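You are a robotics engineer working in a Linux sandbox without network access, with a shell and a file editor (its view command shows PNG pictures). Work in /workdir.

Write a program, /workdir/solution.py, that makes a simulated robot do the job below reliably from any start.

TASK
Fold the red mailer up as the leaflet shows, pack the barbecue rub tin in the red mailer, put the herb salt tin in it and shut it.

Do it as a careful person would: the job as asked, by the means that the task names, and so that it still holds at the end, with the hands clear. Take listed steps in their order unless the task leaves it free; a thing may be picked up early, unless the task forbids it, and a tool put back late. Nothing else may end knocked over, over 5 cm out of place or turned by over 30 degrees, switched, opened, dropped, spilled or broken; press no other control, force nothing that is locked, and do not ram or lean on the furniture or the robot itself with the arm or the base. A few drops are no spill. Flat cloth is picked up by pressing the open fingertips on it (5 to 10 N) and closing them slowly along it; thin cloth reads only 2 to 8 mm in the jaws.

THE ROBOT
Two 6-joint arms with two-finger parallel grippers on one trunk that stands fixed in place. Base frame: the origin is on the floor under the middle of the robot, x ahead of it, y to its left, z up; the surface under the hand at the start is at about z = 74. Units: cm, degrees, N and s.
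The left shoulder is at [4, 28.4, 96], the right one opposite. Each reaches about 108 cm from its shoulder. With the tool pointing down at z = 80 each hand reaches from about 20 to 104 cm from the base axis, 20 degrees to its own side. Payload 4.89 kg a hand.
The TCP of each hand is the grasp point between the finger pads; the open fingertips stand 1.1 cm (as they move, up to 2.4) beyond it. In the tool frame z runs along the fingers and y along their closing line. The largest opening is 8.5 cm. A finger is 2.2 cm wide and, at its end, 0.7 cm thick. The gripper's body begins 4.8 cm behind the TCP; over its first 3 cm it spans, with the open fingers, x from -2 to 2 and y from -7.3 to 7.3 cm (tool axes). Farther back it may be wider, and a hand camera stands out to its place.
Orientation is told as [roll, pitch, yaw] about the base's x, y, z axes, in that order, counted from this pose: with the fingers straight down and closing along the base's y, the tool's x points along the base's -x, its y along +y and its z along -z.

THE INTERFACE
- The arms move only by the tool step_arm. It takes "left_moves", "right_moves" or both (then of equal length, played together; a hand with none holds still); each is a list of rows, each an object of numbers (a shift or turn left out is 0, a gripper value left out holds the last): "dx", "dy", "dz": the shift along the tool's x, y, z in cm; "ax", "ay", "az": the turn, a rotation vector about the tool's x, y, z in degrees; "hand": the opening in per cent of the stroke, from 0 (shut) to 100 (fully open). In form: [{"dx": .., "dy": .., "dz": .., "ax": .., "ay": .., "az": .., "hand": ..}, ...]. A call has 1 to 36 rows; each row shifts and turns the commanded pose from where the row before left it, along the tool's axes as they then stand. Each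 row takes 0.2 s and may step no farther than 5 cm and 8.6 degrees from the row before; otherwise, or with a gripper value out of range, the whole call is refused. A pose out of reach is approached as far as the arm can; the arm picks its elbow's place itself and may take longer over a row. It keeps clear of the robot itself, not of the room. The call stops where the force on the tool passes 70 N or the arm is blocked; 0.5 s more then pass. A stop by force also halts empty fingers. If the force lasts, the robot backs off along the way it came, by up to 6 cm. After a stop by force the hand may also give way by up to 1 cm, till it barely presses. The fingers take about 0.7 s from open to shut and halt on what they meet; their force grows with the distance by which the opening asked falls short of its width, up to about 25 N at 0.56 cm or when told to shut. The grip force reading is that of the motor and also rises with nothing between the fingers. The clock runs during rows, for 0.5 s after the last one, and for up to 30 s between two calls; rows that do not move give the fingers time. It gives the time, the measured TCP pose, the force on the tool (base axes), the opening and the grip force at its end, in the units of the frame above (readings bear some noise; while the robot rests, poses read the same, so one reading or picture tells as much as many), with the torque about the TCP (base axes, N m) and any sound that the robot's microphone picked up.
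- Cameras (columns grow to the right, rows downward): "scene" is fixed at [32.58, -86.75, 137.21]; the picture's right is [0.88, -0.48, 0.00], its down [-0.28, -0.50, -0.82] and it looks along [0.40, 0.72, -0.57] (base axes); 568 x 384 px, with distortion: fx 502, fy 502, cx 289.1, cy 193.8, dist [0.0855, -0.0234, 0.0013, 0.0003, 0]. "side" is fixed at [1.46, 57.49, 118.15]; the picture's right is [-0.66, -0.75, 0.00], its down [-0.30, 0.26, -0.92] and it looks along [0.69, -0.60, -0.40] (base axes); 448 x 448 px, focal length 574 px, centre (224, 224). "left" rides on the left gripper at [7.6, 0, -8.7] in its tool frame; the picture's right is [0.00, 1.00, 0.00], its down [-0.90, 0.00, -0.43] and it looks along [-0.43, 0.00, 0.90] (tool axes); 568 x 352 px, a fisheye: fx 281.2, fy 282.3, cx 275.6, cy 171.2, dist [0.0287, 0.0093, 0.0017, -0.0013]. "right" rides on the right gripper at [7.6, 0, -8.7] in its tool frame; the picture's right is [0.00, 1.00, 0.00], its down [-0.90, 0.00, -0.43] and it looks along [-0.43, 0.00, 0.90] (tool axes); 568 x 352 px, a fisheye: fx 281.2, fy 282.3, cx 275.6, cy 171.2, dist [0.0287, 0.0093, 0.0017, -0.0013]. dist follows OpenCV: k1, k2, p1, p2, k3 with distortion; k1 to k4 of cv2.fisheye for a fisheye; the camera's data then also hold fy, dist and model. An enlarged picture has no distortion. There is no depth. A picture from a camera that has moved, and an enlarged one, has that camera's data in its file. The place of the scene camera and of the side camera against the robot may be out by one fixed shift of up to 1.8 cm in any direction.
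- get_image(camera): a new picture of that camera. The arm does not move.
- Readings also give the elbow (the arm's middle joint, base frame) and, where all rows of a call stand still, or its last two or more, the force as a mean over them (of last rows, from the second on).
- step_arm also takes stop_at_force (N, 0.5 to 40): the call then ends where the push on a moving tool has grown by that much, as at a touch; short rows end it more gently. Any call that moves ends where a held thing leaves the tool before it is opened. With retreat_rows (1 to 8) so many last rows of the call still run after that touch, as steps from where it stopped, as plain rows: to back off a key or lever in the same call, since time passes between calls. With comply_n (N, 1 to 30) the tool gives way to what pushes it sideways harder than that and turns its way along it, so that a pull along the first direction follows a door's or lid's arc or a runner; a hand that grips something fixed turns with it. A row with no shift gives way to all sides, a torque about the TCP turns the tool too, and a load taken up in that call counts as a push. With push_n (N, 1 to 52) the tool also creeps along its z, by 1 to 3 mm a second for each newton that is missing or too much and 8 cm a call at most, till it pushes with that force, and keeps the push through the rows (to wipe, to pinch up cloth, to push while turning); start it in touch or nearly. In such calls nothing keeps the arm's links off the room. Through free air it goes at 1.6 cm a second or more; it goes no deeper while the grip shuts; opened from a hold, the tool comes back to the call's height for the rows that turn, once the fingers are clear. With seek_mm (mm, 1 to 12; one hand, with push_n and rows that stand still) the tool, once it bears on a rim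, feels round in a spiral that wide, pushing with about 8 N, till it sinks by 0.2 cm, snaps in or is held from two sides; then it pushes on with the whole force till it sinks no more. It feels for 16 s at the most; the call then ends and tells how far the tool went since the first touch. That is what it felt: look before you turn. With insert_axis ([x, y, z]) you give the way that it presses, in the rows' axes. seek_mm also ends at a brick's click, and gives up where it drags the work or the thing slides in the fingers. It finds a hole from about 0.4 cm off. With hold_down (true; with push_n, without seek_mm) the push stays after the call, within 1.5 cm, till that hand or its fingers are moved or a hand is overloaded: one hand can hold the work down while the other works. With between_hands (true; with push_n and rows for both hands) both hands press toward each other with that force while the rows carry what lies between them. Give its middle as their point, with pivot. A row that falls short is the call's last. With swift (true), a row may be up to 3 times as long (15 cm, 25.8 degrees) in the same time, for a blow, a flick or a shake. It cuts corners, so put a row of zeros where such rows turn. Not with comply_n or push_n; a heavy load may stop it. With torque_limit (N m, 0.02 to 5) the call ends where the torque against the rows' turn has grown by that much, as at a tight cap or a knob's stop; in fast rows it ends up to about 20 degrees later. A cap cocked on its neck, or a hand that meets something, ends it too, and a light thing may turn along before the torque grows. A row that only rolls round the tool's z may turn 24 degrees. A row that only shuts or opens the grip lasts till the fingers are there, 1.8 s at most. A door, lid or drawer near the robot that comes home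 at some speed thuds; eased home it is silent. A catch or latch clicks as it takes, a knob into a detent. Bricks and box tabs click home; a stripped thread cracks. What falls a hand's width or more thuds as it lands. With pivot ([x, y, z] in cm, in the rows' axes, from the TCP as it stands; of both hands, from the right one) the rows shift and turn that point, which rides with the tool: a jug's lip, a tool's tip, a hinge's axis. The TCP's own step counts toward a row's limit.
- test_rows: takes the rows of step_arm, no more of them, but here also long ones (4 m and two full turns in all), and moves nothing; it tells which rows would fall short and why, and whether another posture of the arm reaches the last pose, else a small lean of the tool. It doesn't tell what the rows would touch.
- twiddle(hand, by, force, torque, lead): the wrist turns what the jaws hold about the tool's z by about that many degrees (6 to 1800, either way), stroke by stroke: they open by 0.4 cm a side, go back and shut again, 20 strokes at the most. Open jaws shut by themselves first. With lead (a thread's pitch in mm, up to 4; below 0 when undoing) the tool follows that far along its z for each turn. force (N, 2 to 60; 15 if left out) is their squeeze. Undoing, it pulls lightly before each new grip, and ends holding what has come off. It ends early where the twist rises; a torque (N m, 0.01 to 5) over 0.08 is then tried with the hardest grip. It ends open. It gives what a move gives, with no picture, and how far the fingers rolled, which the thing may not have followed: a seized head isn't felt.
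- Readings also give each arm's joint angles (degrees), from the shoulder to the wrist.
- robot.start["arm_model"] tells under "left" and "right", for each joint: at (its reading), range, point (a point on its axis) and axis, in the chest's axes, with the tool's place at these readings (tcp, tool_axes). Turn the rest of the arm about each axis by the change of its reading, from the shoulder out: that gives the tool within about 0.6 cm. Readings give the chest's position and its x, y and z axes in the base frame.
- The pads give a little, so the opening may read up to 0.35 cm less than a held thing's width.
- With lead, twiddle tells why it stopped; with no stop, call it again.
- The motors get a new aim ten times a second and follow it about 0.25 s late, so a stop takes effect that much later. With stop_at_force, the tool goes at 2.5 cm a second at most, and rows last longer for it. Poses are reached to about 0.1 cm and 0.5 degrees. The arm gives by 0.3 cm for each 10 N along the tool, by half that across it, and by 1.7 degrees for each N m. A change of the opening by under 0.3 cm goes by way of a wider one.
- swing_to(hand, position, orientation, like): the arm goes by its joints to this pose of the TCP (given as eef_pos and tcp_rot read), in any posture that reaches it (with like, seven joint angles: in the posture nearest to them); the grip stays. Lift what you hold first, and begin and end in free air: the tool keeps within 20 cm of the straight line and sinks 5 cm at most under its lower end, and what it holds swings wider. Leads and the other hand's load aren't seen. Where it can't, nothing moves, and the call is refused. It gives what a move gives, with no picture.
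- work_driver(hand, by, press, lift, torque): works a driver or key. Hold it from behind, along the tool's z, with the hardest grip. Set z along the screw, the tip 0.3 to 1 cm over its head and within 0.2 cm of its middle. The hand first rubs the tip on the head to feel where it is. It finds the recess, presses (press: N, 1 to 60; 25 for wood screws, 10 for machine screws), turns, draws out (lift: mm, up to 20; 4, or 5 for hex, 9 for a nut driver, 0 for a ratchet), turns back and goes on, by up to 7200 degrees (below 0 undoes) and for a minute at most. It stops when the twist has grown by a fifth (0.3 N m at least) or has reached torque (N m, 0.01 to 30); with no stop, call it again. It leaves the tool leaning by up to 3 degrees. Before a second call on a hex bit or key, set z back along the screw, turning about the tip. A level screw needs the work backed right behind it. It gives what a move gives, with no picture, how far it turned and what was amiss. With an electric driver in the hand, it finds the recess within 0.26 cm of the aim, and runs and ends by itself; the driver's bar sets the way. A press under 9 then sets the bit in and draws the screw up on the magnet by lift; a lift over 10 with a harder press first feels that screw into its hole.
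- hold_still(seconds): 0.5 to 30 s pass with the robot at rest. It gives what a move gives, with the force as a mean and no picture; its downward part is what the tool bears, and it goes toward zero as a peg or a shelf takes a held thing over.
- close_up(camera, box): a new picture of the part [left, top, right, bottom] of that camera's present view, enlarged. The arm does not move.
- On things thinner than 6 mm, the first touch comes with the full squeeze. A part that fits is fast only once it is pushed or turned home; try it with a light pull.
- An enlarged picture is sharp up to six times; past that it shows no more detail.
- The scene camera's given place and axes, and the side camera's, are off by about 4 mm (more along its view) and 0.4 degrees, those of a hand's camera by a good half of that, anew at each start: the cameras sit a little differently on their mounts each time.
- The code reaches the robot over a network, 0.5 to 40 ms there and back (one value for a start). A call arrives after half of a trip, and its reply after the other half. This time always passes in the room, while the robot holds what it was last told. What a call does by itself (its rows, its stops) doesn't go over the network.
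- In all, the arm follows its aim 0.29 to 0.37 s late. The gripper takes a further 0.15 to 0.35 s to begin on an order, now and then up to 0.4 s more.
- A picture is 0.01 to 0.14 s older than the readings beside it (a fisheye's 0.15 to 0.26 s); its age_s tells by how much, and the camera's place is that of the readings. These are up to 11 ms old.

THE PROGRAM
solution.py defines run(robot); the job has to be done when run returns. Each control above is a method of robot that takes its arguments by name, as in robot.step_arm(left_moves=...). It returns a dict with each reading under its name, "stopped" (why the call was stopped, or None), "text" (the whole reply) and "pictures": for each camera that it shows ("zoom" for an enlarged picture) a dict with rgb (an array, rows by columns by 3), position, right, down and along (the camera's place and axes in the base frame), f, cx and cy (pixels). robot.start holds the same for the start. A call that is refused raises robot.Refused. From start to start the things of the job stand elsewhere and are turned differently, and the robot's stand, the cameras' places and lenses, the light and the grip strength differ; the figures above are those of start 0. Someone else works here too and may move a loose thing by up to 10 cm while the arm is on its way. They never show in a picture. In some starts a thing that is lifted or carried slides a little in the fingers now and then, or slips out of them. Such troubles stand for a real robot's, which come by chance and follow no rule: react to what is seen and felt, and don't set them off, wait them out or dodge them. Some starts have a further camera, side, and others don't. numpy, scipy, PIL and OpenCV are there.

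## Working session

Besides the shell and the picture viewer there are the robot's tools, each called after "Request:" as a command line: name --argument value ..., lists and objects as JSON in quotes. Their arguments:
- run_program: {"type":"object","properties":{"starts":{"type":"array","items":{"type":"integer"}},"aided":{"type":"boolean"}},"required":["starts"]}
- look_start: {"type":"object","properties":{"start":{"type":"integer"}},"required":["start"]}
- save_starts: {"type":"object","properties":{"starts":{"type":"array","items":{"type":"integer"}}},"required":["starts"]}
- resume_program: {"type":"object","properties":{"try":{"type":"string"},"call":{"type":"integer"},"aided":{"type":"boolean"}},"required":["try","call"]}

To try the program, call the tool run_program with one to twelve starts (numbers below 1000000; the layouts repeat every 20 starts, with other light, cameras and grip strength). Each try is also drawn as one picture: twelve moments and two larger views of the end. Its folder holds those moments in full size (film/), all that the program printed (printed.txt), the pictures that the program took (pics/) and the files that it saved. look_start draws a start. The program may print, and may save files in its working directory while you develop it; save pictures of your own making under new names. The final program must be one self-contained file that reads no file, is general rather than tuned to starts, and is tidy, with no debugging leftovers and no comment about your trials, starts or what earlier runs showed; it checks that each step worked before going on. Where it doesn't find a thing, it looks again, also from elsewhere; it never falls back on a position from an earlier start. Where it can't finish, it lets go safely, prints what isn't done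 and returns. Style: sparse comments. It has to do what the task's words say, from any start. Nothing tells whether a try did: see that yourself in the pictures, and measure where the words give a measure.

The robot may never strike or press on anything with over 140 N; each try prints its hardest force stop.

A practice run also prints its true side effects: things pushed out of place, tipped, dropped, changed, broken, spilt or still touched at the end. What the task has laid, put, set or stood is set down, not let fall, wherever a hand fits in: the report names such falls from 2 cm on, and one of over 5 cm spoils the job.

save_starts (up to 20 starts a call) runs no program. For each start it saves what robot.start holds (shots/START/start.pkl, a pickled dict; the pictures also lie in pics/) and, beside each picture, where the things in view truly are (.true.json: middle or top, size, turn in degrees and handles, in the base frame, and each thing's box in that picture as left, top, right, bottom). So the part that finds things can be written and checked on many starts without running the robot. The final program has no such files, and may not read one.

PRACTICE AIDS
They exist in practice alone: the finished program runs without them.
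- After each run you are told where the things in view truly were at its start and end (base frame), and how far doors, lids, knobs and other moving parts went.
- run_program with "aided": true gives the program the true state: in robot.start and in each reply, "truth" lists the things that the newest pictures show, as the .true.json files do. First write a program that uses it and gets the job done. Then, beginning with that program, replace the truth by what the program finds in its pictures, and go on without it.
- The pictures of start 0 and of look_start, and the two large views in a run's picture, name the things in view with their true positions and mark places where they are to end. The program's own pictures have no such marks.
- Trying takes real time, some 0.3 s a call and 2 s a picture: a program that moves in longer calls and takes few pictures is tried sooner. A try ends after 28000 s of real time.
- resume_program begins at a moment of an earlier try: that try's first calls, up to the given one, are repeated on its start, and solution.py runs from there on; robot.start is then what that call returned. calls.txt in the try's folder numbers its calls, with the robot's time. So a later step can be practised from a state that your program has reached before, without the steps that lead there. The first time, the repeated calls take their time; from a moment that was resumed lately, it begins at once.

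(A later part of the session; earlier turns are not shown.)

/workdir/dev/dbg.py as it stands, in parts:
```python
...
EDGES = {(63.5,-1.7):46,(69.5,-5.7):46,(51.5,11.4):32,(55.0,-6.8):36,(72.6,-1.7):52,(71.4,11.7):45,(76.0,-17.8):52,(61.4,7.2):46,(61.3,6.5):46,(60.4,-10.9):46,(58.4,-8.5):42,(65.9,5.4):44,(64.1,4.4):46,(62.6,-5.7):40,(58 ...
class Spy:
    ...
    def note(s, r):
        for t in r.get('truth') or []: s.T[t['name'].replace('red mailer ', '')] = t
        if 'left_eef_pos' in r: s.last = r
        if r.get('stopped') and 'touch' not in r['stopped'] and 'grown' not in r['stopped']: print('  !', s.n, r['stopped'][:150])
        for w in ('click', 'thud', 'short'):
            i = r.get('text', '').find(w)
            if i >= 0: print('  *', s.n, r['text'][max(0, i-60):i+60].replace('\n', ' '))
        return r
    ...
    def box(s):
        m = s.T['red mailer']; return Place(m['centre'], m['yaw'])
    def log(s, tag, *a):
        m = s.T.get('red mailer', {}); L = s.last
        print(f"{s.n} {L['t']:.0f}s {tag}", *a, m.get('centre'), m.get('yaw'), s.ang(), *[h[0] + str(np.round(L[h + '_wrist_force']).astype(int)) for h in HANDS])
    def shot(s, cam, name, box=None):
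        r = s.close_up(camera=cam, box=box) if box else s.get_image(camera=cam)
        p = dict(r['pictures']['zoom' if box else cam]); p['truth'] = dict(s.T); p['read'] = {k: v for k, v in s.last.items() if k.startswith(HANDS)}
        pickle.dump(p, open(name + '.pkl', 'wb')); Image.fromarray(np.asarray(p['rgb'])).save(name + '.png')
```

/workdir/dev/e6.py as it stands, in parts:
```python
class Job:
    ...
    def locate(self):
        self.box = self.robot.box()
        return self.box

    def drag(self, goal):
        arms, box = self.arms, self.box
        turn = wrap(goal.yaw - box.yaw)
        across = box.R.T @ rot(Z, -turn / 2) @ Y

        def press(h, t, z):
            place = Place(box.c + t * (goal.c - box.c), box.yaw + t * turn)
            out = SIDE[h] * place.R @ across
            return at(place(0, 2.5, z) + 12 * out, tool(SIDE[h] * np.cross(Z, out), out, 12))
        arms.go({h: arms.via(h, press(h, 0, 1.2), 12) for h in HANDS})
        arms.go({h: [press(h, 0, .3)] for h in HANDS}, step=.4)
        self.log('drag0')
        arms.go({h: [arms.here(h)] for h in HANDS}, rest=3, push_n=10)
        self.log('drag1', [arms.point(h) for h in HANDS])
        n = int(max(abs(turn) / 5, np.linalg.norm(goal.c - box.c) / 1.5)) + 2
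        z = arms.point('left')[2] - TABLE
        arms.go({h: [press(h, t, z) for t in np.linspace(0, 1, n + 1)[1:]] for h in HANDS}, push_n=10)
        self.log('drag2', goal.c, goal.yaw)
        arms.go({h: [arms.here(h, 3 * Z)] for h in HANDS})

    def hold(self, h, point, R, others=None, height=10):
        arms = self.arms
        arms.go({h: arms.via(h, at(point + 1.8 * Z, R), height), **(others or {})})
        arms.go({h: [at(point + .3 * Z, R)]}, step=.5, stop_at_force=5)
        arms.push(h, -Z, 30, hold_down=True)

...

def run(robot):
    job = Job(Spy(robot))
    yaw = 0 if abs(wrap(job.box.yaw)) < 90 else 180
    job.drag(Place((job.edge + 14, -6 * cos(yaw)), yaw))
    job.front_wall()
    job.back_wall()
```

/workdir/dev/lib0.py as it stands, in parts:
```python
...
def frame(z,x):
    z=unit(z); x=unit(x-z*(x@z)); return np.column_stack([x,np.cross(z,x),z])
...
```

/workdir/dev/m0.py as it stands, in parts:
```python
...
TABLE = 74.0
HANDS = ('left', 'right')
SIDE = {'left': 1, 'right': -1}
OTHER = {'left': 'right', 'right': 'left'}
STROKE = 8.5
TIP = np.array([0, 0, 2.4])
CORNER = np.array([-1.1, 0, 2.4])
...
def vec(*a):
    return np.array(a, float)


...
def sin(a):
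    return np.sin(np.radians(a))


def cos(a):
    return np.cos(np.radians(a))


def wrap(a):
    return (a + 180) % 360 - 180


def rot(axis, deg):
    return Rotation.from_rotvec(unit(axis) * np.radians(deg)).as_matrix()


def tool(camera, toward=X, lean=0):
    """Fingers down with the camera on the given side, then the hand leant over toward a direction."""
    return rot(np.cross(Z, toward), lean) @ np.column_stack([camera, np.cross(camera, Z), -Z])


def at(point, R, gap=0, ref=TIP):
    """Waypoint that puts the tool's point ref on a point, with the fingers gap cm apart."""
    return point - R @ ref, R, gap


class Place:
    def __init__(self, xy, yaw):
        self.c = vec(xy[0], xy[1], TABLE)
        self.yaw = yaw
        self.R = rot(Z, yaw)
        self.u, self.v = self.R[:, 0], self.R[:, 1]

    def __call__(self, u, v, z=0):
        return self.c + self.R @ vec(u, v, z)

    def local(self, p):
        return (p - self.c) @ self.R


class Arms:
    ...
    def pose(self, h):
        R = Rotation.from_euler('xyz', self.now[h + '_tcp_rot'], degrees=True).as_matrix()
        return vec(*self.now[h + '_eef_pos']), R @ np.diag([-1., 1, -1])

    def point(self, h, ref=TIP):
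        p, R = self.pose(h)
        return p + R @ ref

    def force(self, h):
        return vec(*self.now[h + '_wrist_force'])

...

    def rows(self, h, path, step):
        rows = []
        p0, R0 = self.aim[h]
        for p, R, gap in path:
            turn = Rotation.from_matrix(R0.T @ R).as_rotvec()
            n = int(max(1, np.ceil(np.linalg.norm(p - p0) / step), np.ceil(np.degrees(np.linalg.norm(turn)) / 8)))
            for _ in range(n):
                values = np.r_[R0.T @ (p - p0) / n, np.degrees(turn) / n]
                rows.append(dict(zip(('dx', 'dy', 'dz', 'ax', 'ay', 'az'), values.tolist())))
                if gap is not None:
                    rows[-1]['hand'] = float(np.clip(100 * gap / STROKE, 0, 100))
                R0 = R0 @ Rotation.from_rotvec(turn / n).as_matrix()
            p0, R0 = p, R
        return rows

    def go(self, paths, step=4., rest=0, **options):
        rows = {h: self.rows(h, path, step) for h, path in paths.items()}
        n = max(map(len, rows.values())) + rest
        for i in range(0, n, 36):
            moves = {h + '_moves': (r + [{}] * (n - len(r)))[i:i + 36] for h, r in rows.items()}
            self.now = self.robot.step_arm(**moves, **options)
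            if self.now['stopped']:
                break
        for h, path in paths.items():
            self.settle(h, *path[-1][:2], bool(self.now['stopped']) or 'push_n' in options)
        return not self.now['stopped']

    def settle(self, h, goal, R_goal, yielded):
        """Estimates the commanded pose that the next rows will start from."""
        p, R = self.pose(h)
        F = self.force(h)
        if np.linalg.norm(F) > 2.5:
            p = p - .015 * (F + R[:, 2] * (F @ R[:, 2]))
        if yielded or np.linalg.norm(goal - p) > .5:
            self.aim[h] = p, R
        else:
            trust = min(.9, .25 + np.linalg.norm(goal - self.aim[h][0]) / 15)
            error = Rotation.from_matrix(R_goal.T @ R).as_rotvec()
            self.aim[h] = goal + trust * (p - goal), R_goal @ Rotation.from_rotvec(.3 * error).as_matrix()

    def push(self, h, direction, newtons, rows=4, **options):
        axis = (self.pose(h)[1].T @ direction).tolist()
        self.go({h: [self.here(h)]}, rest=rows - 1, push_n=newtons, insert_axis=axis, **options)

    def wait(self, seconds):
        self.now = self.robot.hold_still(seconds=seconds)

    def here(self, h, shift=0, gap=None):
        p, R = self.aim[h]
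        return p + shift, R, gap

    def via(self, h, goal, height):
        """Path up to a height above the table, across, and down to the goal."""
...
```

View /workdir/runs/015_start5/film.png

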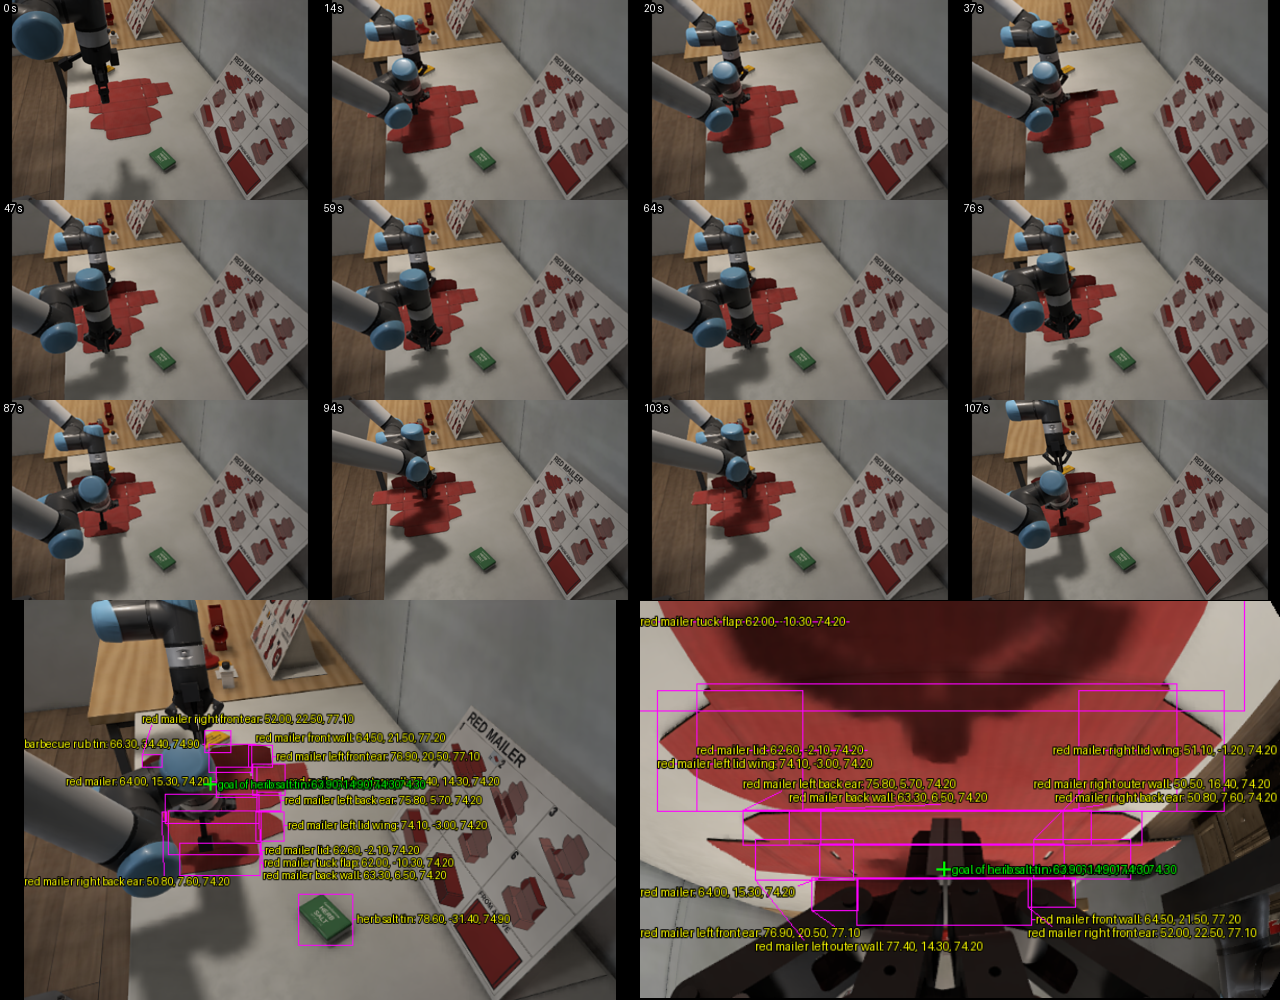

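```bash
cd /workdir; python3 - <<'E'
s=open('dev/e6.py').read()
a=s.index("        arms.go({h: [press(h, 0, .3)] for h in HANDS}, step=.4)")
b=s.index("    def hold(")
s=s[:a]+'''        arms.go({h: [press(h, 0, -.1)] for h in HANDS}, step=.4)
        self.log('drag0', [arms.point(h)[2] for h in HANDS])
        n = int(max(abs(turn) / 20, np.linalg.norm(goal.c - box.c) / 6)) + 1
        for k in range(n):
            arms.go({h: [press(h, t, -.1) for t in np.linspace(k, k + 1, 6)[1:] / n] for h in HANDS})
            self.log('drag', [arms.point(h)[2] for h in HANDS])
        self.log('goal', goal.c, goal.yaw)
        arms.go({h: [arms.here(h, 3 * Z)] for h in HANDS})

'''+s[b:s.index("def run(")]+'''def run(robot):
    job = Job(Spy(robot))
    arms = job.arms
    if robot.start['t'] > 1:
        h = 'right'; box = job.locate(); out = box.v; R = tool(out)
        arms.settle(h, *arms.pose(h), True)
        p = arms.aim[h][0]
        for a in np.linspace(0, 50, 8)[1:]:
            arms.go({h: [(p + 5.6 * (sin(a) * Z - (1 - cos(a)) * out), R, 0)]})
            job.log('arc', box.local(arms.point(h, CORNER)), [job.robot.T[k]['now'] for k in ('back wall', 'lid', 'tuck flap') if k in job.robot.T], job.robot.T['tuck flap']['centre'])
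            if abs(a - 21.4) < 1: job.robot.shot('scene', 'a')
        return
    yaw = 0 if abs(wrap(job.box.yaw)) < 90 else 180
    job.drag(Place((job.edge + 14, -6 * cos(yaw)), yaw))
'''
open('dev/e7.py','w').write(s)
E
sed -i "s/and 'touch' not in r\['stopped'\] and 'grown' not in r\['stopped'\]/and 'as was asked' not in r['stopped']/" dev/dbg.py
cat dev/m0.py dev/dbg.py dev/e7.py > solution.py; python3 -c "import solution"
```

```text
(no output)
```

Request:
resume_program --try "015_start5" --call 24 --aided true

```text
start 5: the program ran to its end; ended at 58 s after 8 calls; force stops 0; side effects: gift is still touched; gift flap is still touched; picture: runs/016_start5/film.png
truly, at the start (base frame, cm): red mailer middle [71.4, 11.7, 74.1], turned 177.0 degrees; barbecue rub tin middle [66.3, 34.4, 74.9], turned -145.0 degrees; red mailer inside top [71.4, 11.3, 74.3], turned 177.0 degrees; herb salt tin middle [78.6, -31.4, 74.9], turned -69.0 degrees; red mailer tuck flap middle [70.0, -14.0, 74.1], turned to -0.0 degrees (shut 90.0, open 0.0); red mailer right front ear middle [59.4, 21.0, 74.1], turned to -0.0 degrees (shut 90.0, open 0.0); red mailer right lid wing middle [58.9, -5.1, 74.1], turned to 0.0 degrees (shut 90.0, open 0.0); red mailer lid middle [70.4, -5.7, 74.1], turned to -0.0 degrees (shut 90.0, open 0.0); red mailer front wall middle [71.9, 20.5, 74.1], turned to 0.0 degrees (shut 90.0, open 0.0); red mailer right outer wall middle [57.9, 12.5, 74.1], turned to -0.0 degrees (shut 90.0, open 0.0); red mailer right wall top middle [54.4, 12.6, 74.1], turned to 0.0 degrees (shut 90.0, open 0.0); red mailer right inner wall middle [51.0, 12.8, 74.1], turned to 0.0 degrees (shut 90.0, open 0.0); red mailer left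 lid wing middle [81.9, -6.4, 74.1], turned to 0.0 degrees (shut 90.0, open 0.0); red mailer back wall middle [70.9, 2.9, 74.1], turned to -0.0 degrees (shut 90.0, open 0.0); red mailer right back ear middle [58.4, 3.7, 74.1], turned to 0.0 degrees (shut 90.0, open 0.0); red mailer left front ear middle [84.4, 19.7, 74.1], turned to -0.0 degrees (shut 90.0, open 0.0)
truly, at the end (base frame, cm): red mailer middle [63.1, 7.8, 74.1], turned 176.0 degrees; barbecue rub tin middle [66.3, 34.4, 74.9], turned -145.0 degrees; red mailer inside top [63.1, 7.4, 74.3], turned 176.0 degrees; herb salt tin middle [78.6, -31.4, 74.9], turned -69.0 degrees; red mailer front wall middle [63.6, 13.9, 77.2], turned to 80.9 degrees (shut 90.0, open 0.0); red mailer tuck flap middle [61.4, -16.9, 76.4], turned to 48.1 degrees (shut 90.0, open 0.0); red mailer back wall middle [62.5, -1.0, 74.1], turned to -0.0 degrees (shut 90.0, open 0.0); red mailer lid middle [61.9, -9.6, 74.2], turned to 0.6 degrees (shut 90.0, open 0.0); red mailer right front ear middle [51.1, 14.8, 77.1], turned to -0.9 degrees (shut 90.0, open 0.0); red mailer left front ear middle [76.0, 13.0, 77.1], turned to -0.9 degrees (shut 90.0, open 0.0); red mailer right outer wall middle [49.7, 8.7, 74.2], turned to 0.0 degrees (shut 90.0, open 0.0); red mailer left outer wall middle [76.6, 6.8, 74.2], turned to 0.0 degrees (shut 90.0, open 0.0); red mailer right lid wing middle [50.4, -8.8, 74.2], turned to 0.7 degrees (shut 90.0, open 0.0); red mailer left lid wing middle [73.4, -10.5, 74.2], turned to 0.6 degrees (shut 90.0, open 0.0); red mailer right back ear middle [50.1, 0.0, 74.2], turned to 0.5 degrees (shut 90.0, open 0.0); red mailer left back ear middle [75.0, -1.8, 74.2], turned to 0.5 degrees (shut 90.0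, open 0.0)
truly, parts that move: red mailer tuck flap turns from 90 (shut) to 0 (open) degrees: -0 at the start, -0 to 48.1 on the way, 48.1 at the end; red mailer right front ear turns from 90 (shut) to 0 (open) degrees: -0 at the start, -5.2 to 0.2 on the way, -0.9 at the end; red mailer right lid wing turns from 90 (shut) to 0 (open) degrees: 0 at the start, 0 to 0.8 on the way, 0.7 at the end; red mailer lid turns from 90 (shut) to 0 (open) degrees: -0 at the start, -0 to 8.2 on the way, 0.6 at the end; red mailer front wall turns from 90 (shut) to 0 (open) degrees: 0 at the start, 0 to 137.4 on the way, 80.9 at the end; red mailer right outer wall turns from 90 (shut) to 0 (open) degrees: -0 at the start, -0 to -0 on the way, 0 at the end; red mailer right wall top turns from 90 (shut) to 0 (open) degrees: 0 at the start, 0 to 0 on the way, -0 at the end; red mailer right inner wall turns from 90 (shut) to 0 (open) degrees: 0 at the start, 0 to 0 on the way, 0 at the end
1 53s arc [ 0.14 28.57  0.55] [0.5, 1.2, 0.4] [61.2, -18.2, 74.6] [63.0, 7.4, 74.1] 176.0 fw=81 l[-8  3 31] r[  0 -11  -1]
2 54s arc [ 0.13 28.46  1.26] [1.1, 2.8, 0.4] [61.2, -18.1, 75.2] [63.0, 7.5, 74.1] 176.0 fw=81 l=3 l[-6  5 30] r[ -2 -14   1]
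3 54s arc [ 0.12 28.32  1.93] [1.2, 4.8, 1.1] [61.2, -18.0, 75.8] [63.0, 7.5, 74.1] 176.0 fw=81 l=5 l[-6  6 30] r[ -1 -16   1]
5 56s arc [ 0.08 28.12  2.67] [1.3, 6.3, 3.9] [61.3, -17.9, 76.3] [63.1, 7.6, 74.1] 176.0 fw=81 l=6 tf=4 l[-4  7 30] r[ -1 -21   2]
6 56s arc [-0.   27.85  3.31] [-0.0, 8.2, 10.6] [61.4, -17.7, 76.6] [63.1, 7.7, 74.1] 176.0 fw=81 l=8 tf=11 l[-4 10 29] r[ -2 -22   4]
7 57s arc [ 0.04 26.94  3.84] [-0.0, 1.4, 38.3] [61.4, -17.2, 76.2] [63.1, 7.8, 74.1] 176.0 fw=81 tf=38 l[-3 10 29] r[  1 -10   3]
8 58s arc [ 0.02 26.35  4.36] [-0.0, 0.6, 48.1] [61.4, -16.9, 76.4] [63.1, 7.8, 74.1] 176.0 fw=81 tf=48 l[-4 10 30] r[ 3 -8  1]
```

Request:
run_program --starts '[9]' --aided true

```text
start 9: the program ran to its end; ended at 14 s after 8 calls; force stops 0; side effects: none; picture: runs/017_start9/film.png
truly, at the start (base frame, cm): red mailer middle [60.4, -10.9, 74.1], turned -93.0 degrees; barbecue rub tin middle [74.8, 23.6, 74.9], turned 151.0 degrees; red mailer inside top [60.8, -10.9, 74.3], turned -93.0 degrees; herb salt tin middle [79.5, -33.0, 74.9], turned -151.0 degrees; red mailer right inner wall middle [59.3, -31.3, 74.1], turned to 0.0 degrees (shut 90.0, open 0.0); red mailer right front ear middle [51.1, -22.9, 74.1], turned to -0.0 degrees (shut 90.0, open 0.0); red mailer right wall top middle [59.5, -27.9, 74.1], turned to 0.0 degrees (shut 90.0, open 0.0); red mailer right outer wall middle [59.7, -24.4, 74.1], turned to -0.0 degrees (shut 90.0, open 0.0); red mailer left inner wall middle [61.5, 9.5, 74.1], turned to 0.0 degrees (shut 90.0, open 0.0); red mailer left wall top middle [61.3, 6.1, 74.1], turned to 0.0 degrees (shut 90.0, open 0.0); red mailer right back ear middle [68.4, -23.8, 74.1], turned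 to 0.0 degrees (shut 90.0, open 0.0); red mailer left outer wall middle [61.1, 2.6, 74.1], turned to -0.0 degrees (shut 90.0, open 0.0); red mailer left back ear middle [69.7, 1.1, 74.1], turned to 0.0 degrees (shut 90.0, open 0.0); red mailer front wall middle [51.6, -10.4, 74.1], turned to 0.0 degrees (shut 90.0, open 0.0); red mailer left front ear middle [52.4, 2.0, 74.1], turned to -0.0 degrees (shut 90.0, open 0.0); red mailer left lid wing middle [78.4, -0.3, 74.1], turned to 0.0 degrees (shut 90.0, open 0.0)
truly, at the end (base frame, cm): red mailer middle [58.1, 2.4, 74.2], turned -152.0 degrees; barbecue rub tin middle [74.8, 23.6, 74.9], turned 151.0 degrees; red mailer inside top [58.3, 2.0, 74.3], turned -152.0 degrees; herb salt tin middle [79.5, -33.0, 74.9], turned -151.0 degrees; red mailer left outer wall middle [70.0, 8.8, 74.2], turned to -0.0 degrees (shut 90.0, open 0.0); red mailer left front ear middle [65.1, 15.9, 74.2], turned to 0.2 degrees (shut 90.0, open 0.0); red mailer left wall top middle [73.1, 10.4, 74.2], turned to 0.9 degrees (shut 90.0, open 0.0); red mailer right outer wall middle [46.2, -4.0, 74.2], turned to 0.0 degrees (shut 90.0, open 0.0); red mailer right back ear middle [51.2, -11.1, 74.2], turned to 0.2 degrees (shut 90.0, open 0.0); red mailer left inner wall middle [76.1, 12.0, 74.2], turned to -0.0 degrees (shut 90.0, open 0.0); red mailer right wall top middle [43.2, -5.6, 74.2], turned to 0.0 degrees (shut 90.0, open 0.0); red mailer back wall middle [62.3, -5.4, 74.2], turned to -0.0 degrees (shut 90.0, open 0.0); red mailer right inner wall middle [40.1, -7.2, 74.2], turned to 0.0 degrees (shut 90.0, open 0.0); red mailer right front ear middle [43.0, 4.1, 74.2], turned to 0.1 degrees (shut 90.0, open 0.0); red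 mailer left back ear middle [73.2, 0.6, 74.2], turned to 0.2 degrees (shut 90.0, open 0.0); red mailer right lid wing middle [56.2, -18.5, 74.2], turned to 0.2 degrees (shut 90.0, open 0.0)
truly, parts that move: red mailer right inner wall turns from 90 (shut) to 0 (open) degrees: 0 at the start, 0 to 0 on the way, 0 at the end; red mailer right front ear turns from 90 (shut) to 0 (open) degrees: -0 at the start, -0 to 0.1 on the way, 0.1 at the end; red mailer right wall top turns from 90 (shut) to 0 (open) degrees: 0 at the start, 0 to 0 on the way, 0 at the end; red mailer right outer wall turns from 90 (shut) to 0 (open) degrees: -0 at the start, -0 to -0 on the way, 0 at the end; red mailer left inner wall turns from 90 (shut) to 0 (open) degrees: 0 at the start, 0 to 0 on the way, -0 at the end; red mailer left wall top turns from 90 (shut) to 0 (open) degrees: 0 at the start, 0 to 1 on the way, 0.9 at the end; red mailer right back ear turns from 90 (shut) to 0 (open) degrees: 0 at the start, 0 to 0.2 on the way, 0.2 at the end; red mailer left outer wall turns from 90 (shut) to 0 (open) degrees: -0 at the start, -0 to -0 on the way, -0 at the end
2 5s drag0 [np.float64(74.31158201260541), np.float64(74.32986525450777)] [60.4, -10.9, 74.1] -93.0  l[-4  3 11] r[ 0 -2  7]
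3 6s drag [np.float64(74.31599010213375), np.float64(74.31161062733747)] [59.9, -9.3, 74.1] -102.0  l[-4 -2 11] r[ 3 -1  7]
4 8s drag [np.float64(74.28333452855554), np.float64(74.28170720120013)] [59.3, -6.4, 74.1] -115.0  l[-4 -2 11] r[ 4 -3 11]
5 10s drag [np.float64(74.28244575823886), np.float64(74.29337741870997)] [58.5, -3.4, 74.1] -129.0  l[-4 -3 10] r[ 3 -2  7]
6 12s drag [np.float64(74.28332380597611), np.float64(74.29247793793157)] [58.0, -0.2, 74.1] -142.0  l[-6  0 15] r[ 2 -4 12]
7 13s drag [np.float64(74.28421614511842), np.float64(74.33071826697196)] [58.1, 2.4, 74.1] -152.0  l[-3 -1 13] r[ 0 -5 11]
7 13s goal [60.  6. 74.] 180 [58.1, 2.4, 74.1] -152.0  l[-3 -1 13] r[ 0 -5 11]
```

```bash
cd /workdir; python3 - <<'E'
s=open('dev/e7.py').read()
s=s[:s.index("def run(")]+'''def run(robot):
    job = Job(Spy(robot))
    arms = job.arms
    h = 'right'
    d = 1
    for name, R, gap, ref in [('vert', tool(-X), 0, TIP), ('y12', tool(-X, -Y, 12), 0, vec(0,-.7,2.4)), ('x20', tool(-X, -X, 20), 0, vec(.9,0,2.3)), ('open', tool(-X), 8.5, vec(0,0,1.1)), ('half', tool(-X), 4, vec(0,0,2.15))]:
        for move in (X, Y):
            box = job.locate()
            arms.go({h: [at(box(0, 0, 2.5), R, gap, ref)]}, rest=3)
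            arms.go({h: [at(box(0, 0, 0), R, gap, ref)]}, step=.6, stop_at_force=4)
            arms.push(h, -Z, 15)
            p0 = arms.point(h)
            arms.go({h: [arms.here(h, d * 3 * move)]}, step=1)
            print(name, move, arms.point(h) - p0, job.locate().c - box.c, arms.force(h))
            arms.go({h: [arms.here(h, 2 * Z)]})
        d = -d
    box = job.locate()
    job.hold('left', box(0, 14), tool(Y, Y, 30))
    for name, R, gap, ref in [('vert', tool(-X), 0, TIP), ('y12', tool(-X, -Y, 12), 0, vec(0,-.7,2.4)), ('x20', tool(-X, -X, 20), 0, vec(.9,0,2.3))]:
        arms.go({h: [at(box(0, -8, 2.5), R, gap, ref)]}, rest=3)
        arms.go({h: [at(box(0, -8, 0), R, gap, ref)]}, step=.6, stop_at_force=4)
        arms.push(h, -Z, 10)
        for k in range(2):
            p0 = arms.point(h)
            arms.go({h: [arms.here(h, 1.5 * box.v)]}, step=.75)
            print('held', name, arms.point(h) - p0, job.locate().c - box.c, box.R.T @ arms.force(h))
        arms.go({h: [arms.here(h, 2 * Z)]})
'''
open('dev/e8.py','w').write(s)
E
cat dev/m0.py dev/dbg.py dev/e8.py > solution.py; python3 -c "import solution"
```

```text
(no output)
```

Request:
run_program --starts '[16]' --aided true

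```text
start 16: the program ran to its end; ended at 104 s after 71 calls; force stops 0; side effects: gift lid is still touched; picture: runs/018_start16/film.png
truly, at the start (base frame, cm): red mailer middle [61.2, -2.6, 74.1], turned -12.0 degrees; barbecue rub tin middle [54.3, 35.2, 74.9], turned -110.0 degrees; red mailer inside top [61.3, -2.2, 74.3], turned -12.0 degrees; herb salt tin middle [48.7, -37.8, 74.9], turned -135.0 degrees; red mailer left lid wing middle [53.7, 17.0, 74.1], turned to 0.0 degrees (shut 90.0, open 0.0); red mailer left back ear middle [50.9, 8.6, 74.1], turned to 0.0 degrees (shut 90.0, open 0.0); red mailer lid middle [65.0, 14.5, 74.1], turned to -0.0 degrees (shut 90.0, open 0.0); red mailer tuck flap middle [66.8, 22.6, 74.1], turned to -0.0 degrees (shut 90.0, open 0.0); red mailer back wall middle [63.1, 6.1, 74.1], turned to -0.0 degrees (shut 90.0, open 0.0); red mailer front wall middle [59.3, -11.1, 74.1], turned to 0.0 degrees (shut 90.0, open 0.0); red mailer left outer wall middle [48.0, 0.4, 74.1], turned to -0.0 degrees (shut 90.0, open 0.0); red mailer left wall top middle [44.6, 1.1, 74.1], turned to 0.0 degrees (shut 90.0, open 0.0); red mailer left inner wall middle [41.3, 1.9, 74.1], turned to 0.0 degrees (shut 90.0, open 0.0); red mailer right front ear middle [71.5, -13.7, 74.1], turned to -0.0 degrees (shut 90.0, open 0.0); red mailer left front ear middle [47.1, -8.3, 74.1], turned to -0.0 degrees (shut 90.0, open 0.0); red mailer right lid wing middle [76.2, 12.0, 74.1], turned to 0.0 degrees (shut 90.0, open 0.0)
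truly, at the end (base frame, cm): red mailer middle [64.3, -0.9, 74.2], turned -12.0 degrees; barbecue rub tin middle [54.3, 35.2, 74.9], turned -110.0 degrees; red mailer inside top [64.4, -0.5, 74.3], turned -12.0 degrees; herb salt tin middle [48.7, -37.8, 74.9], turned -135.0 degrees; red mailer lid middle [68.0, 16.2, 74.1], turned to 0.1 degrees (shut 90.0, open 0.0); red mailer front wall middle [62.5, -9.4, 74.2], turned to 0.0 degrees (shut 90.0, open 0.0); red mailer back wall middle [66.2, 7.8, 74.1], turned to -0.1 degrees (shut 90.0, open 0.0); red mailer tuck flap middle [69.7, 24.3, 74.1], turned to 0.0 degrees (shut 90.0, open 0.0); red mailer left lid wing middle [56.7, 18.7, 74.2], turned to 0.3 degrees (shut 90.0, open 0.0); red mailer right lid wing middle [79.2, 13.8, 74.2], turned to 0.2 degrees (shut 90.0, open 0.0); red mailer right front ear middle [74.7, -12.0, 74.2], turned to 0.0 degrees (shut 90.0, open 0.0); red mailer left front ear middle [50.3, -6.7, 74.2], turned to 0.0 degrees (shut 90.0, open 0.0); red mailer left back ear middle [53.9, 10.2, 74.2], turned to 0.1 degrees (shut 90.0, open 0.0); red mailer right back ear middle [78.3, 5.0, 74.2], turned to 0.1 degrees (shut 90.0, open 0.0); red mailer right outer wall middle [77.5, -3.7, 74.2], turned to 0.1 degrees (shut 90.0, open 0.0); red mailer left outer wall middle [51.1, 2.0, 74.2], turned to 0.0 degrees (shut 90.0, open 0.0)
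truly, parts that move: red mailer left lid wing turns from 90 (shut) to 0 (open) degrees: 0 at the start, 0 to 0.3 on the way, 0.3 at the end; red mailer left back ear turns from 90 (shut) to 0 (open) degrees: 0 at the start, 0 to 0.1 on the way, 0.1 at the end; red mailer lid turns from 90 (shut) to 0 (open) degrees: -0 at the start, -0 to 0.1 on the way, 0.1 at the end; red mailer tuck flap turns from 90 (shut) to 0 (open) degrees: -0 at the start, -0 to -0 on the way, 0 at the end; red mailer back wall turns from 90 (shut) to 0 (open) degrees: -0 at the start, -0.1 to -0 on the way, -0.1 at the end; red mailer front wall turns from 90 (shut) to 0 (open) degrees: 0 at the start, 0 to 0.2 on the way, 0 at the end; red mailer left outer wall turns from 90 (shut) to 0 (open) degrees: -0 at the start, -0 to 0.1 on the way, 0 at the end; red mailer left wall top turns from 90 (shut) to 0 (open) degrees: 0 at the start, 0 to 0 on the way, -0 at the end
vert [1. 0. 0.] [2.89 0.04 0.01] [1.6 0.2 0. ] [-7.8 -0.9 16.9]
vert [0. 1. 0.] [0.08 2.86 0.  ] [0.2 1.5 0. ] [ 0.3 -5.4 12.5]
y12 [1. 0. 0.] [-2.69 -0.    0.02] [-1.7  0.1  0. ] [ 4.8 -1.1 13. ]
y12 [0. 1. 0.] [ 0.06 -2.82 -0.02] [ 0.1 -1.6  0. ] [-1.4  4.6 16. ]
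x20 [1. 0. 0.] [ 2.83  0.08 -0.  ] [2.1 0.2 0. ] [-4.7 -0.2 14.1]
x20 [0. 1. 0.] [ 0.01  2.89 -0.01] [0.3 1.7 0. ] [-1.7 -6.3 15.8]
open [1. 0. 0.] [-2.68  0.05 -0.15] [-1.8  0.1  0. ] [ 2.6 -1.9 13.9]
  ! 35 stopped in row 1 (right hand): the held thing left the tool; the commanded pose is now the measured one
open [0. 1. 0.] [ 0.2  -2.76 -0.07] [ 0.2 -1.5  0. ] [-0.6  5.4 11.7]
half [1. 0. 0.] [ 2.92  0.04 -0.05] [2.1 0.2 0. ] [-5.3  0.2 14.5]
  ! 45 stopped in row 1 (right hand): the held thing left the tool; the commanded pose is now the measured one
half [0. 1. 0.] [0.05 2.8  0.01] [0.2 1.3 0. ] [-2.1 -5.  12.6]
  ! 50 stopped in row 1 (right hand): the held thing left the tool; the commanded pose is now the measured one
held vert [0.42 1.24 0.01] [0. 0. 0.] [-0.57 -5.03  9.3 ]
held vert [0.36 1.52 0.01] [0. 0. 0.] [-0.46 -5.52  9.1 ]
held y12 [ 0.4   1.26 -0.  ] [0. 0. 0.] [ 0.38 -5.64 11.5 ]
held y12 [0.24 1.51 0.02] [0. 0. 0.] [-0.07 -5.43  9.7 ]
held x20 [0.41 1.26 0.03] [0. 0. 0.] [-0.38 -4.48 10.5 ]
held x20 [0.28 1.48 0.  ] [0. 0. 0.] [ 1.19 -4.65  7.7 ]
```

```bash
cd /workdir
python3 - <<'E'
s=open('dev/m0.py').read()
a=s.index("    def rows(self"); b=s.index("    def settle(")
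s=s[:a]+'''    def rows(self, h, path, step):
        """Rows that follow the waypoints, each with the number of the waypoint it leads to."""
        rows = []
        p0, R0 = self.aim[h]
        for k, (p, R, gap) in enumerate(path):
            turn = Rotation.from_matrix(R0.T @ R).as_rotvec()
            n = int(max(1, np.ceil(np.linalg.norm(p - p0) / step), np.ceil(np.degrees(np.linalg.norm(turn)) / 8)))
            for _ in range(n):
                values = np.r_[R0.T @ (p - p0) / n, np.degrees(turn) / n]
                row = dict(zip(('dx', 'dy', 'dz', 'ax', 'ay', 'az'), values.tolist()))
                if gap is not None:
                    row['hand'] = float(np.clip(100 * gap / STROKE, 0, 100))
                rows.append((k, row))
                R0 = R0 @ Rotation.from_rotvec(turn / n).as_matrix()
            p0, R0 = p, R
        return rows

    def go(self, paths, step=4., rest=0, carrying=False, **options):
        rows = {h: self.rows(h, path, step) for h, path in paths.items()}
        n = max(map(len, rows.values())) + rest
        for h, path in paths.items():
            rows[h] += [(len(path) - 1, {})] * (n - len(rows[h]))
        for i in range(0, n, 36):
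            self.now = self.robot.step_arm(**{h + '_moves': [row for _, row in rows[h][i:i + 36]] for h in rows}, **options)
            stop = self.now['stopped']
            if stop:
                break
        for h, path in paths.items():
            self.settle(h, *path[-1][:2], bool(stop) or 'push_n' in options)
        if stop and 'left the tool' in stop and not carrying:
            row = re.search(r'row (\\d+)', stop)
            i = min(n - 1, i + (int(row.group(1)) - 1 if row else 0))
            return self.go({h: path[rows[h][i][0]:] for h, path in paths.items()}, step, rest, True, **options)
        return not stop

'''+s[b:]
s='import re\n\n'+s
s=s.replace('''class Place:''','''def finger(gap, side):
    """The inner edge of one fingertip in the tool frame."""
    return vec(0, side * gap / 2, np.sqrt(5.715 ** 2 - (gap / 2 - .5) ** 2) - 3.29)


def touching(point, normal, R):
    """Waypoint that sets the shut fingertips on a card whose middle plane runs through the point."""
    return at(point + normal * (.14 + 1.1 * abs(R[:, 0] @ normal) + .7 * abs(R[:, 1] @ normal)), R)


class Place:''')
open('dev/m0.py','w').write(s)
E
cat > dev/j.py <<'E'


class Job:
    def __init__(self, robot):
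        self.robot = robot
        self.arms = Arms(robot)
        self.log = robot.log
        self.box = robot.box()
        self.edge = EDGES.get(tuple(robot.T['red mailer']['centre'][:2]), 40)

    def locate(self):
        self.box = self.robot.box()
        return self.box

    def drag(self, goal):
        arms = self.arms
        for _ in range(6):
            box = self.locate()
            turn, shift = wrap(goal.yaw - box.yaw), goal.c - box.c
            if abs(turn) < 7 and abs(shift[0]) < 2 and abs(shift[1]) < 3.5:
                return
            turn, shift = np.clip(1.45 * turn, -80, 80), 1.4 * shift
            shift *= min(1, 16 / np.linalg.norm(shift))
            start = box(0, 2.5)
            travel = box.c + shift + rot(Z, turn) @ (start - box.c) - start

            def press(h, t, z):
                out = SIDE[h] * rot(Z, (t - .5) * turn) @ Y
                return at(start + t * travel + 11.5 * out + z * Z, tool(SIDE[h] * np.cross(Z, out), out, 8))
            arms.go({h: arms.via(h, press(h, 0, 1.3), 6) for h in HANDS})
            arms.go({h: [press(h, 0, -.05)] for h in HANDS}, step=.5)
            n = int(max(abs(turn) / 5, np.linalg.norm(travel) / 1.5)) + 2
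            arms.go({h: [press(h, t, -.05) for t in np.linspace(0, 1, n + 1)[1:]] for h in HANDS})
            self.log('drag', goal.c, goal.yaw)
            arms.go({h: [arms.here(h, 3 * Z)] for h in HANDS})

    def hold(self, h, point, R, others=None, height=10):
        arms = self.arms
        arms.go({h: arms.via(h, at(point + 1.8 * Z, R), height), **(others or {})})
        arms.go({h: [at(point + .3 * Z, R)]}, step=.5, stop_at_force=5)
        arms.push(h, -Z, 30, hold_down=True)

    def let_go(self, h, length=12):
        self.arms.go({h: [self.arms.here(h, -length * self.arms.aim[h][1][:, 2])]})

    def pry(self, h, edge, out, radius, angle):
        """Raises a flat panel by the friction of the fingers' side on its edge."""
        arms = self.arms
        R = tool(out)
        arms.go({h: [at(edge + .45 * out + .5 * Z, R, 0, CORNER)]})
        arms.go({h: [at(edge + .35 * out + .02 * Z, R, 0, CORNER)]}, step=.3)
        arms.push(h, -out, 11)
        d, z = (arms.point(h, CORNER) - edge) @ out, arms.point(h, CORNER)[2] - TABLE
        p = arms.aim[h][0]
        arms.go({h: [(p + radius * (sin(a) * Z - (1 - cos(a)) * out), R, 0) for a in np.linspace(0, angle, 8)[1:]]}, stop_at_force=30)
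        self.log(' arc %.2f %.2f' % (d, z))
        arms.go({h: [arms.here(h, (radius * (1 - cos(angle)) + 1.2) * out)]})

    def on_wall(self, hinge, out, angle, lean, r=4.4):
        return touching(hinge + r * (cos(angle) * out + sin(angle) * Z), sin(angle) * out - cos(angle) * Z, tool(out, out, lean))

    def front_wall(self):
        arms, box = self.arms, self.locate()
        h = 'right' if box.v[1] > 0 else 'left'
        out = -box.v
        self.hold(OTHER[h], box(3, 2.5), tool(-out, -out, 30), {h: arms.via(h, at(box(3, -13, 2), tool(out), 0, CORNER), 6)}, 6)
        for _ in range(5):
            box = self.locate()
            self.pry(h, box(3, -11.95), out, 6.3, 50)
            if self.robot.T['front wall']['now'] > 12:
                break
        hinge = self.locate()(3, -5.66, .14)
        R = tool(out, out, 40)
        scoop = [at(hinge + d * out + z * Z, R, 0, CORNER) for d, z in ((7.3, 3), (7, 1.3), (5, 1.3))]
        arms.go({h: scoop + [self.on_wall(hinge, out, a, np.clip(150 - a, 20, 40)) for a in np.linspace(30, 140, 14)]})
        arms.wait(8)
        self.log('dwell')
        arms.go({h: [self.on_wall(hinge, out, a, 20) for a in (120, 100, 80, 60)]})
        self.log('front')

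    def back_wall(self):
        arms, box = self.arms, self.locate()
        h = 'left' if box.v[1] > 0 else 'right'
        g = OTHER[h]
        out = box.v
        far = np.sign(box.u[0])
        arms.go({h: arms.via(h, at(box(far, 29.7, 2), tool(out), 0, CORNER), 6)})
        self.hold(g, box(far, -2), tool(-out, -out, 18), height=11)
        for _ in range(5):
            box = self.locate()
            self.pry(h, box(far, 28.55), out, 5.6, 50)
            if 'tuck flap' not in self.robot.T: self.robot.shot(h, 'tuck')
            if self.robot.T['tuck flap']['now'] > 12:
                break
        box = self.locate()
        near = -far * box.u
        low = np.sign(tool(near)[:, 1] @ out)

        def grip(lid, tuck, r, gap, ref=TIP):
            point = box(-4 * far, 5.66, .14) + 17.2 * (cos(lid) * out + sin(lid) * Z) + r * (cos(tuck) * out + sin(tuck) * Z)
            return at(point, tool(near, out, 90 - tuck), gap, ref)
        R = tool(near, out, 50)
        under = [at(box(-4 * far, v, z), R, 3.5, finger(3.5, low)) for v, z in ((30, 3), (29.2, .75), (26.8, .75), (25.6, 1.6))]
        arms.go({h: under + [grip(0, 40, 2.6, 3.5)]})
        self.log('under')
        arms.go({h: [grip(0, 40, 2.6, 0)]}, rest=3)
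        self.log('pinch', arms.gap(h))
        for a, b in ((0, 50), (50, 105)):
            arms.go({h: [grip(t, 40 + .45 * t, 2.6, 0) for t in np.linspace(a, b, 8)[1:]]})
            self.log('taut')
        self.robot.shot('side', 'taut')
        arms.wait(3)
        arms.go({h: [grip(t, 40 + .45 * t, 2.6, 0) for t in np.linspace(105, 58, 6)[1:]]})
        arms.go({h: [grip(58, 66, 2.6, 3)]}, rest=2)
        arms.go({h: [grip(58, 66, 8, 3), at(box(far, 27, 18), tool(near, out, 30)), at(box(far, 27, 8), tool(out, out, 44))]})
        self.log('free')
        hinge = self.locate()(far, 5.66, .14)
        R = tool(out, out, 44)
        arms.go({h: [at(box(far, 22, 2.2), R), at(box(far, 11, 2.2), R), self.on_wall(hinge, out, 50, 44)]}, step=2.5)
        self.log('slide')
        self.robot.shot('side', 'slide')
        arms.go({h: [self.on_wall(hinge, out, a, np.clip(160 - a, 32, 44)) for a in np.linspace(50, 140, 12)[1:]]})
        self.log('over')
        self.robot.shot('side', 'over')
        arms.wait(8)
        self.log('dwell')
        arms.go({h: [self.on_wall(hinge, out, a, 44) for a in (120, 100, 80, 60)] + [at(box(far, 24, 4), R), at(box(far * -8, 28, 14), tool(near, out, 30))]})
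        self.let_go(g)
        self.log('back')

    def turn_box(self, goal):
        arms, box = self.arms, self.locate()
        h = 'right' if box.v[1] > 0 else 'left'
        far = np.sign(box.u[0])
        grip = lambda place, z, gap: at(place(0, -5.9, z), tool(-far * place.u), gap)
        arms.go({h: arms.via(h, grip(box, 3.2, 4), 11)})
        arms.go({h: [grip(box, 3.2, 0)]}, rest=3)
        self.log('pinch', arms.gap(h))
        turn = wrap(goal.yaw - box.yaw)
        arms.go({h: [grip(Place(box.c + t * (goal.c - box.c), box.yaw + t * turn), 3.2, 0) for t in np.linspace(0, 1, 16)[1:]]})
        arms.go({h: [grip(goal, 3.2, 3)]}, rest=2)
        arms.go({h: [grip(goal, 10, 3)]})
        self.log('turned', goal.c)

    def ear(self, h, s, end):
        arms, box = self.arms, self.locate()
        out, wall = s * box.u, end * box.v
        hinge = box(10 * s, 5.66 * end, 1.8)

        def pose(a):
            R = tool(-box.v)
            if end > 0:
                t = np.clip((a - 70) / 80, 0, 1)
                R = rot(box.u, 20 * t) @ tool(-box.v, out, 45 - 25 * t)
            return touching(hinge + 3.6 * (cos(a) * out - sin(a) * wall), sin(a) * out + cos(a) * wall, R)
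        start = pose(-20)
        if end > 0:
            path = arms.via(h, (start[0] + 6 * out, start[1], 0), 0) + [start]
        else:
            path = arms.via(h, start, 11)
        arms.go({h: path})
        self.log(' ear0')
        arms.go({h: [pose(a) for a in np.linspace(0, 176, 13)]})
        self.log(' ear1')
        arms.wait(3)
        back = [pose(a) for a in np.linspace(176, 70, 7)[1:]]
        arms.go({h: back + [(back[-1][0] + 4 * out, back[-1][1], 0)]})
        self.log('ear')

    def side_wall(self, h, s):
        arms, box = self.arms, self.locate()
        out = s * box.u
        arms.go({h: arms.via(h, at(box(24.7 * s, 0, 2), tool(out), 0, CORNER), 0)})
        name = ('right' if s > 0 else 'left') + ' inner wall'
        for _ in range(5):
            box = self.locate()
            self.pry(h, box(23.5 * s, 0), out, 6.5, 58)
            if name not in self.robot.T: self.robot.shot(h, 'inner')
            if self.robot.T[name]['centre'][2] > 74.6:
                break
        self.log('pried')
        box = self.locate()
        low = np.sign(tool(-box.v)[:, 1] @ out)
        P = lambda u, z, lean, gap: at(box(u * s, 0, z), tool(-box.v, out, lean), gap, finger(gap, low))
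        arms.go({h: [P(25, 4, 45, 0), P(24.7, .75, 45, 0), P(22.3, .75, 45, 0), P(21, 2.5, 45, 0)]})
        self.log('under')
        for u, z in ((18.5, 6), (15, 8.3), (11, 9), (8.3, 8.8)):
            arms.go({h: [P(u, z, 45, 0)]}, step=2)
            self.log('raise')
        self.robot.shot('side', 'raise')
        arms.go({h: [P(12.5, 5.5, 50, 5.5)]}, rest=2)
        self.log('open')
        arms.go({h: [P(10.6, 4.3, 50, 5.5)]}, step=1)
        self.log('s1')
        self.robot.shot('side', 's1')
        for a in (25, 0):
            arms.go({h: [P(10.6, 4.3, a + 16, 5.5), P(10.6, 4.3, a + 8, 5.5), P(10.6, 4.3, a, 5.5)]})
            self.log('s2')
        self.robot.shot('side', 's2')
        R = tool(-box.v)
        arms.go({h: [at(box(8.8 * s, 0, 3.8), R, 5.5), at(box(9 * s, 0, 3.6), R, 3.5)]}, rest=2)
        self.log('s3')
        arms.go({h: [at(box(9.2 * s, 0, 2), R, 3.5)]}, step=1)
        self.log('s4')
        arms.go({h: [at(box(10 * s, 0, 2), R, 3.5), at(box(10 * s, 0, 2), R, 0)]}, rest=4)
        self.log('s5', arms.gap(h))
        self.robot.shot('side', 's5')
        arms.go({h: [at(box(10 * s, 0, 2), R, 3)]}, rest=2)
        arms.go({h: [at(box(10 * s, 0, 11), R, 3)]})
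        self.log('rolled')

    def hold_base(self, h, s):
        arms, box = self.arms, self.locate()
        g, out = OTHER[h], s * box.u
        arms.go({h: arms.via(h, at(box(15 * s, -9, 10), tool(-box.v)), 11)})
        self.hold(g, box(-2 * s, -.3), tool(-out, -out, 22), height=11)
        self.log('held')
E
cat > dev/run.py <<'E'


def run(robot):
    job = Job(Spy(robot))
    yaw = 0 if abs(wrap(job.box.yaw)) < 90 else 180
    job.drag(Place((job.edge + 14, -6 * cos(yaw)), yaw))
    job.front_wall()
    job.back_wall()
    job.turn_box(Place((np.clip(58, job.edge + 13, job.edge + 21), 0), -90))
    job.robot.shot('side', 'b'); job.robot.shot('scene', 'b2')
    if job.robot.T['back wall']['now'] < 65: return
    job.hold_base('right', 1)
    job.ear('right', 1, -1)
    job.ear('right', 1, 1)
    job.side_wall('right', 1)
E
cat > dev/mk.sh <<'E'
cd /workdir; cat dev/m0.py dev/dbg.py dev/j.py dev/run.py > solution.py; python3 -c "import solution"; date
E
sh dev/mk.sh
```

```text
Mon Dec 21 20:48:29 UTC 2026
```

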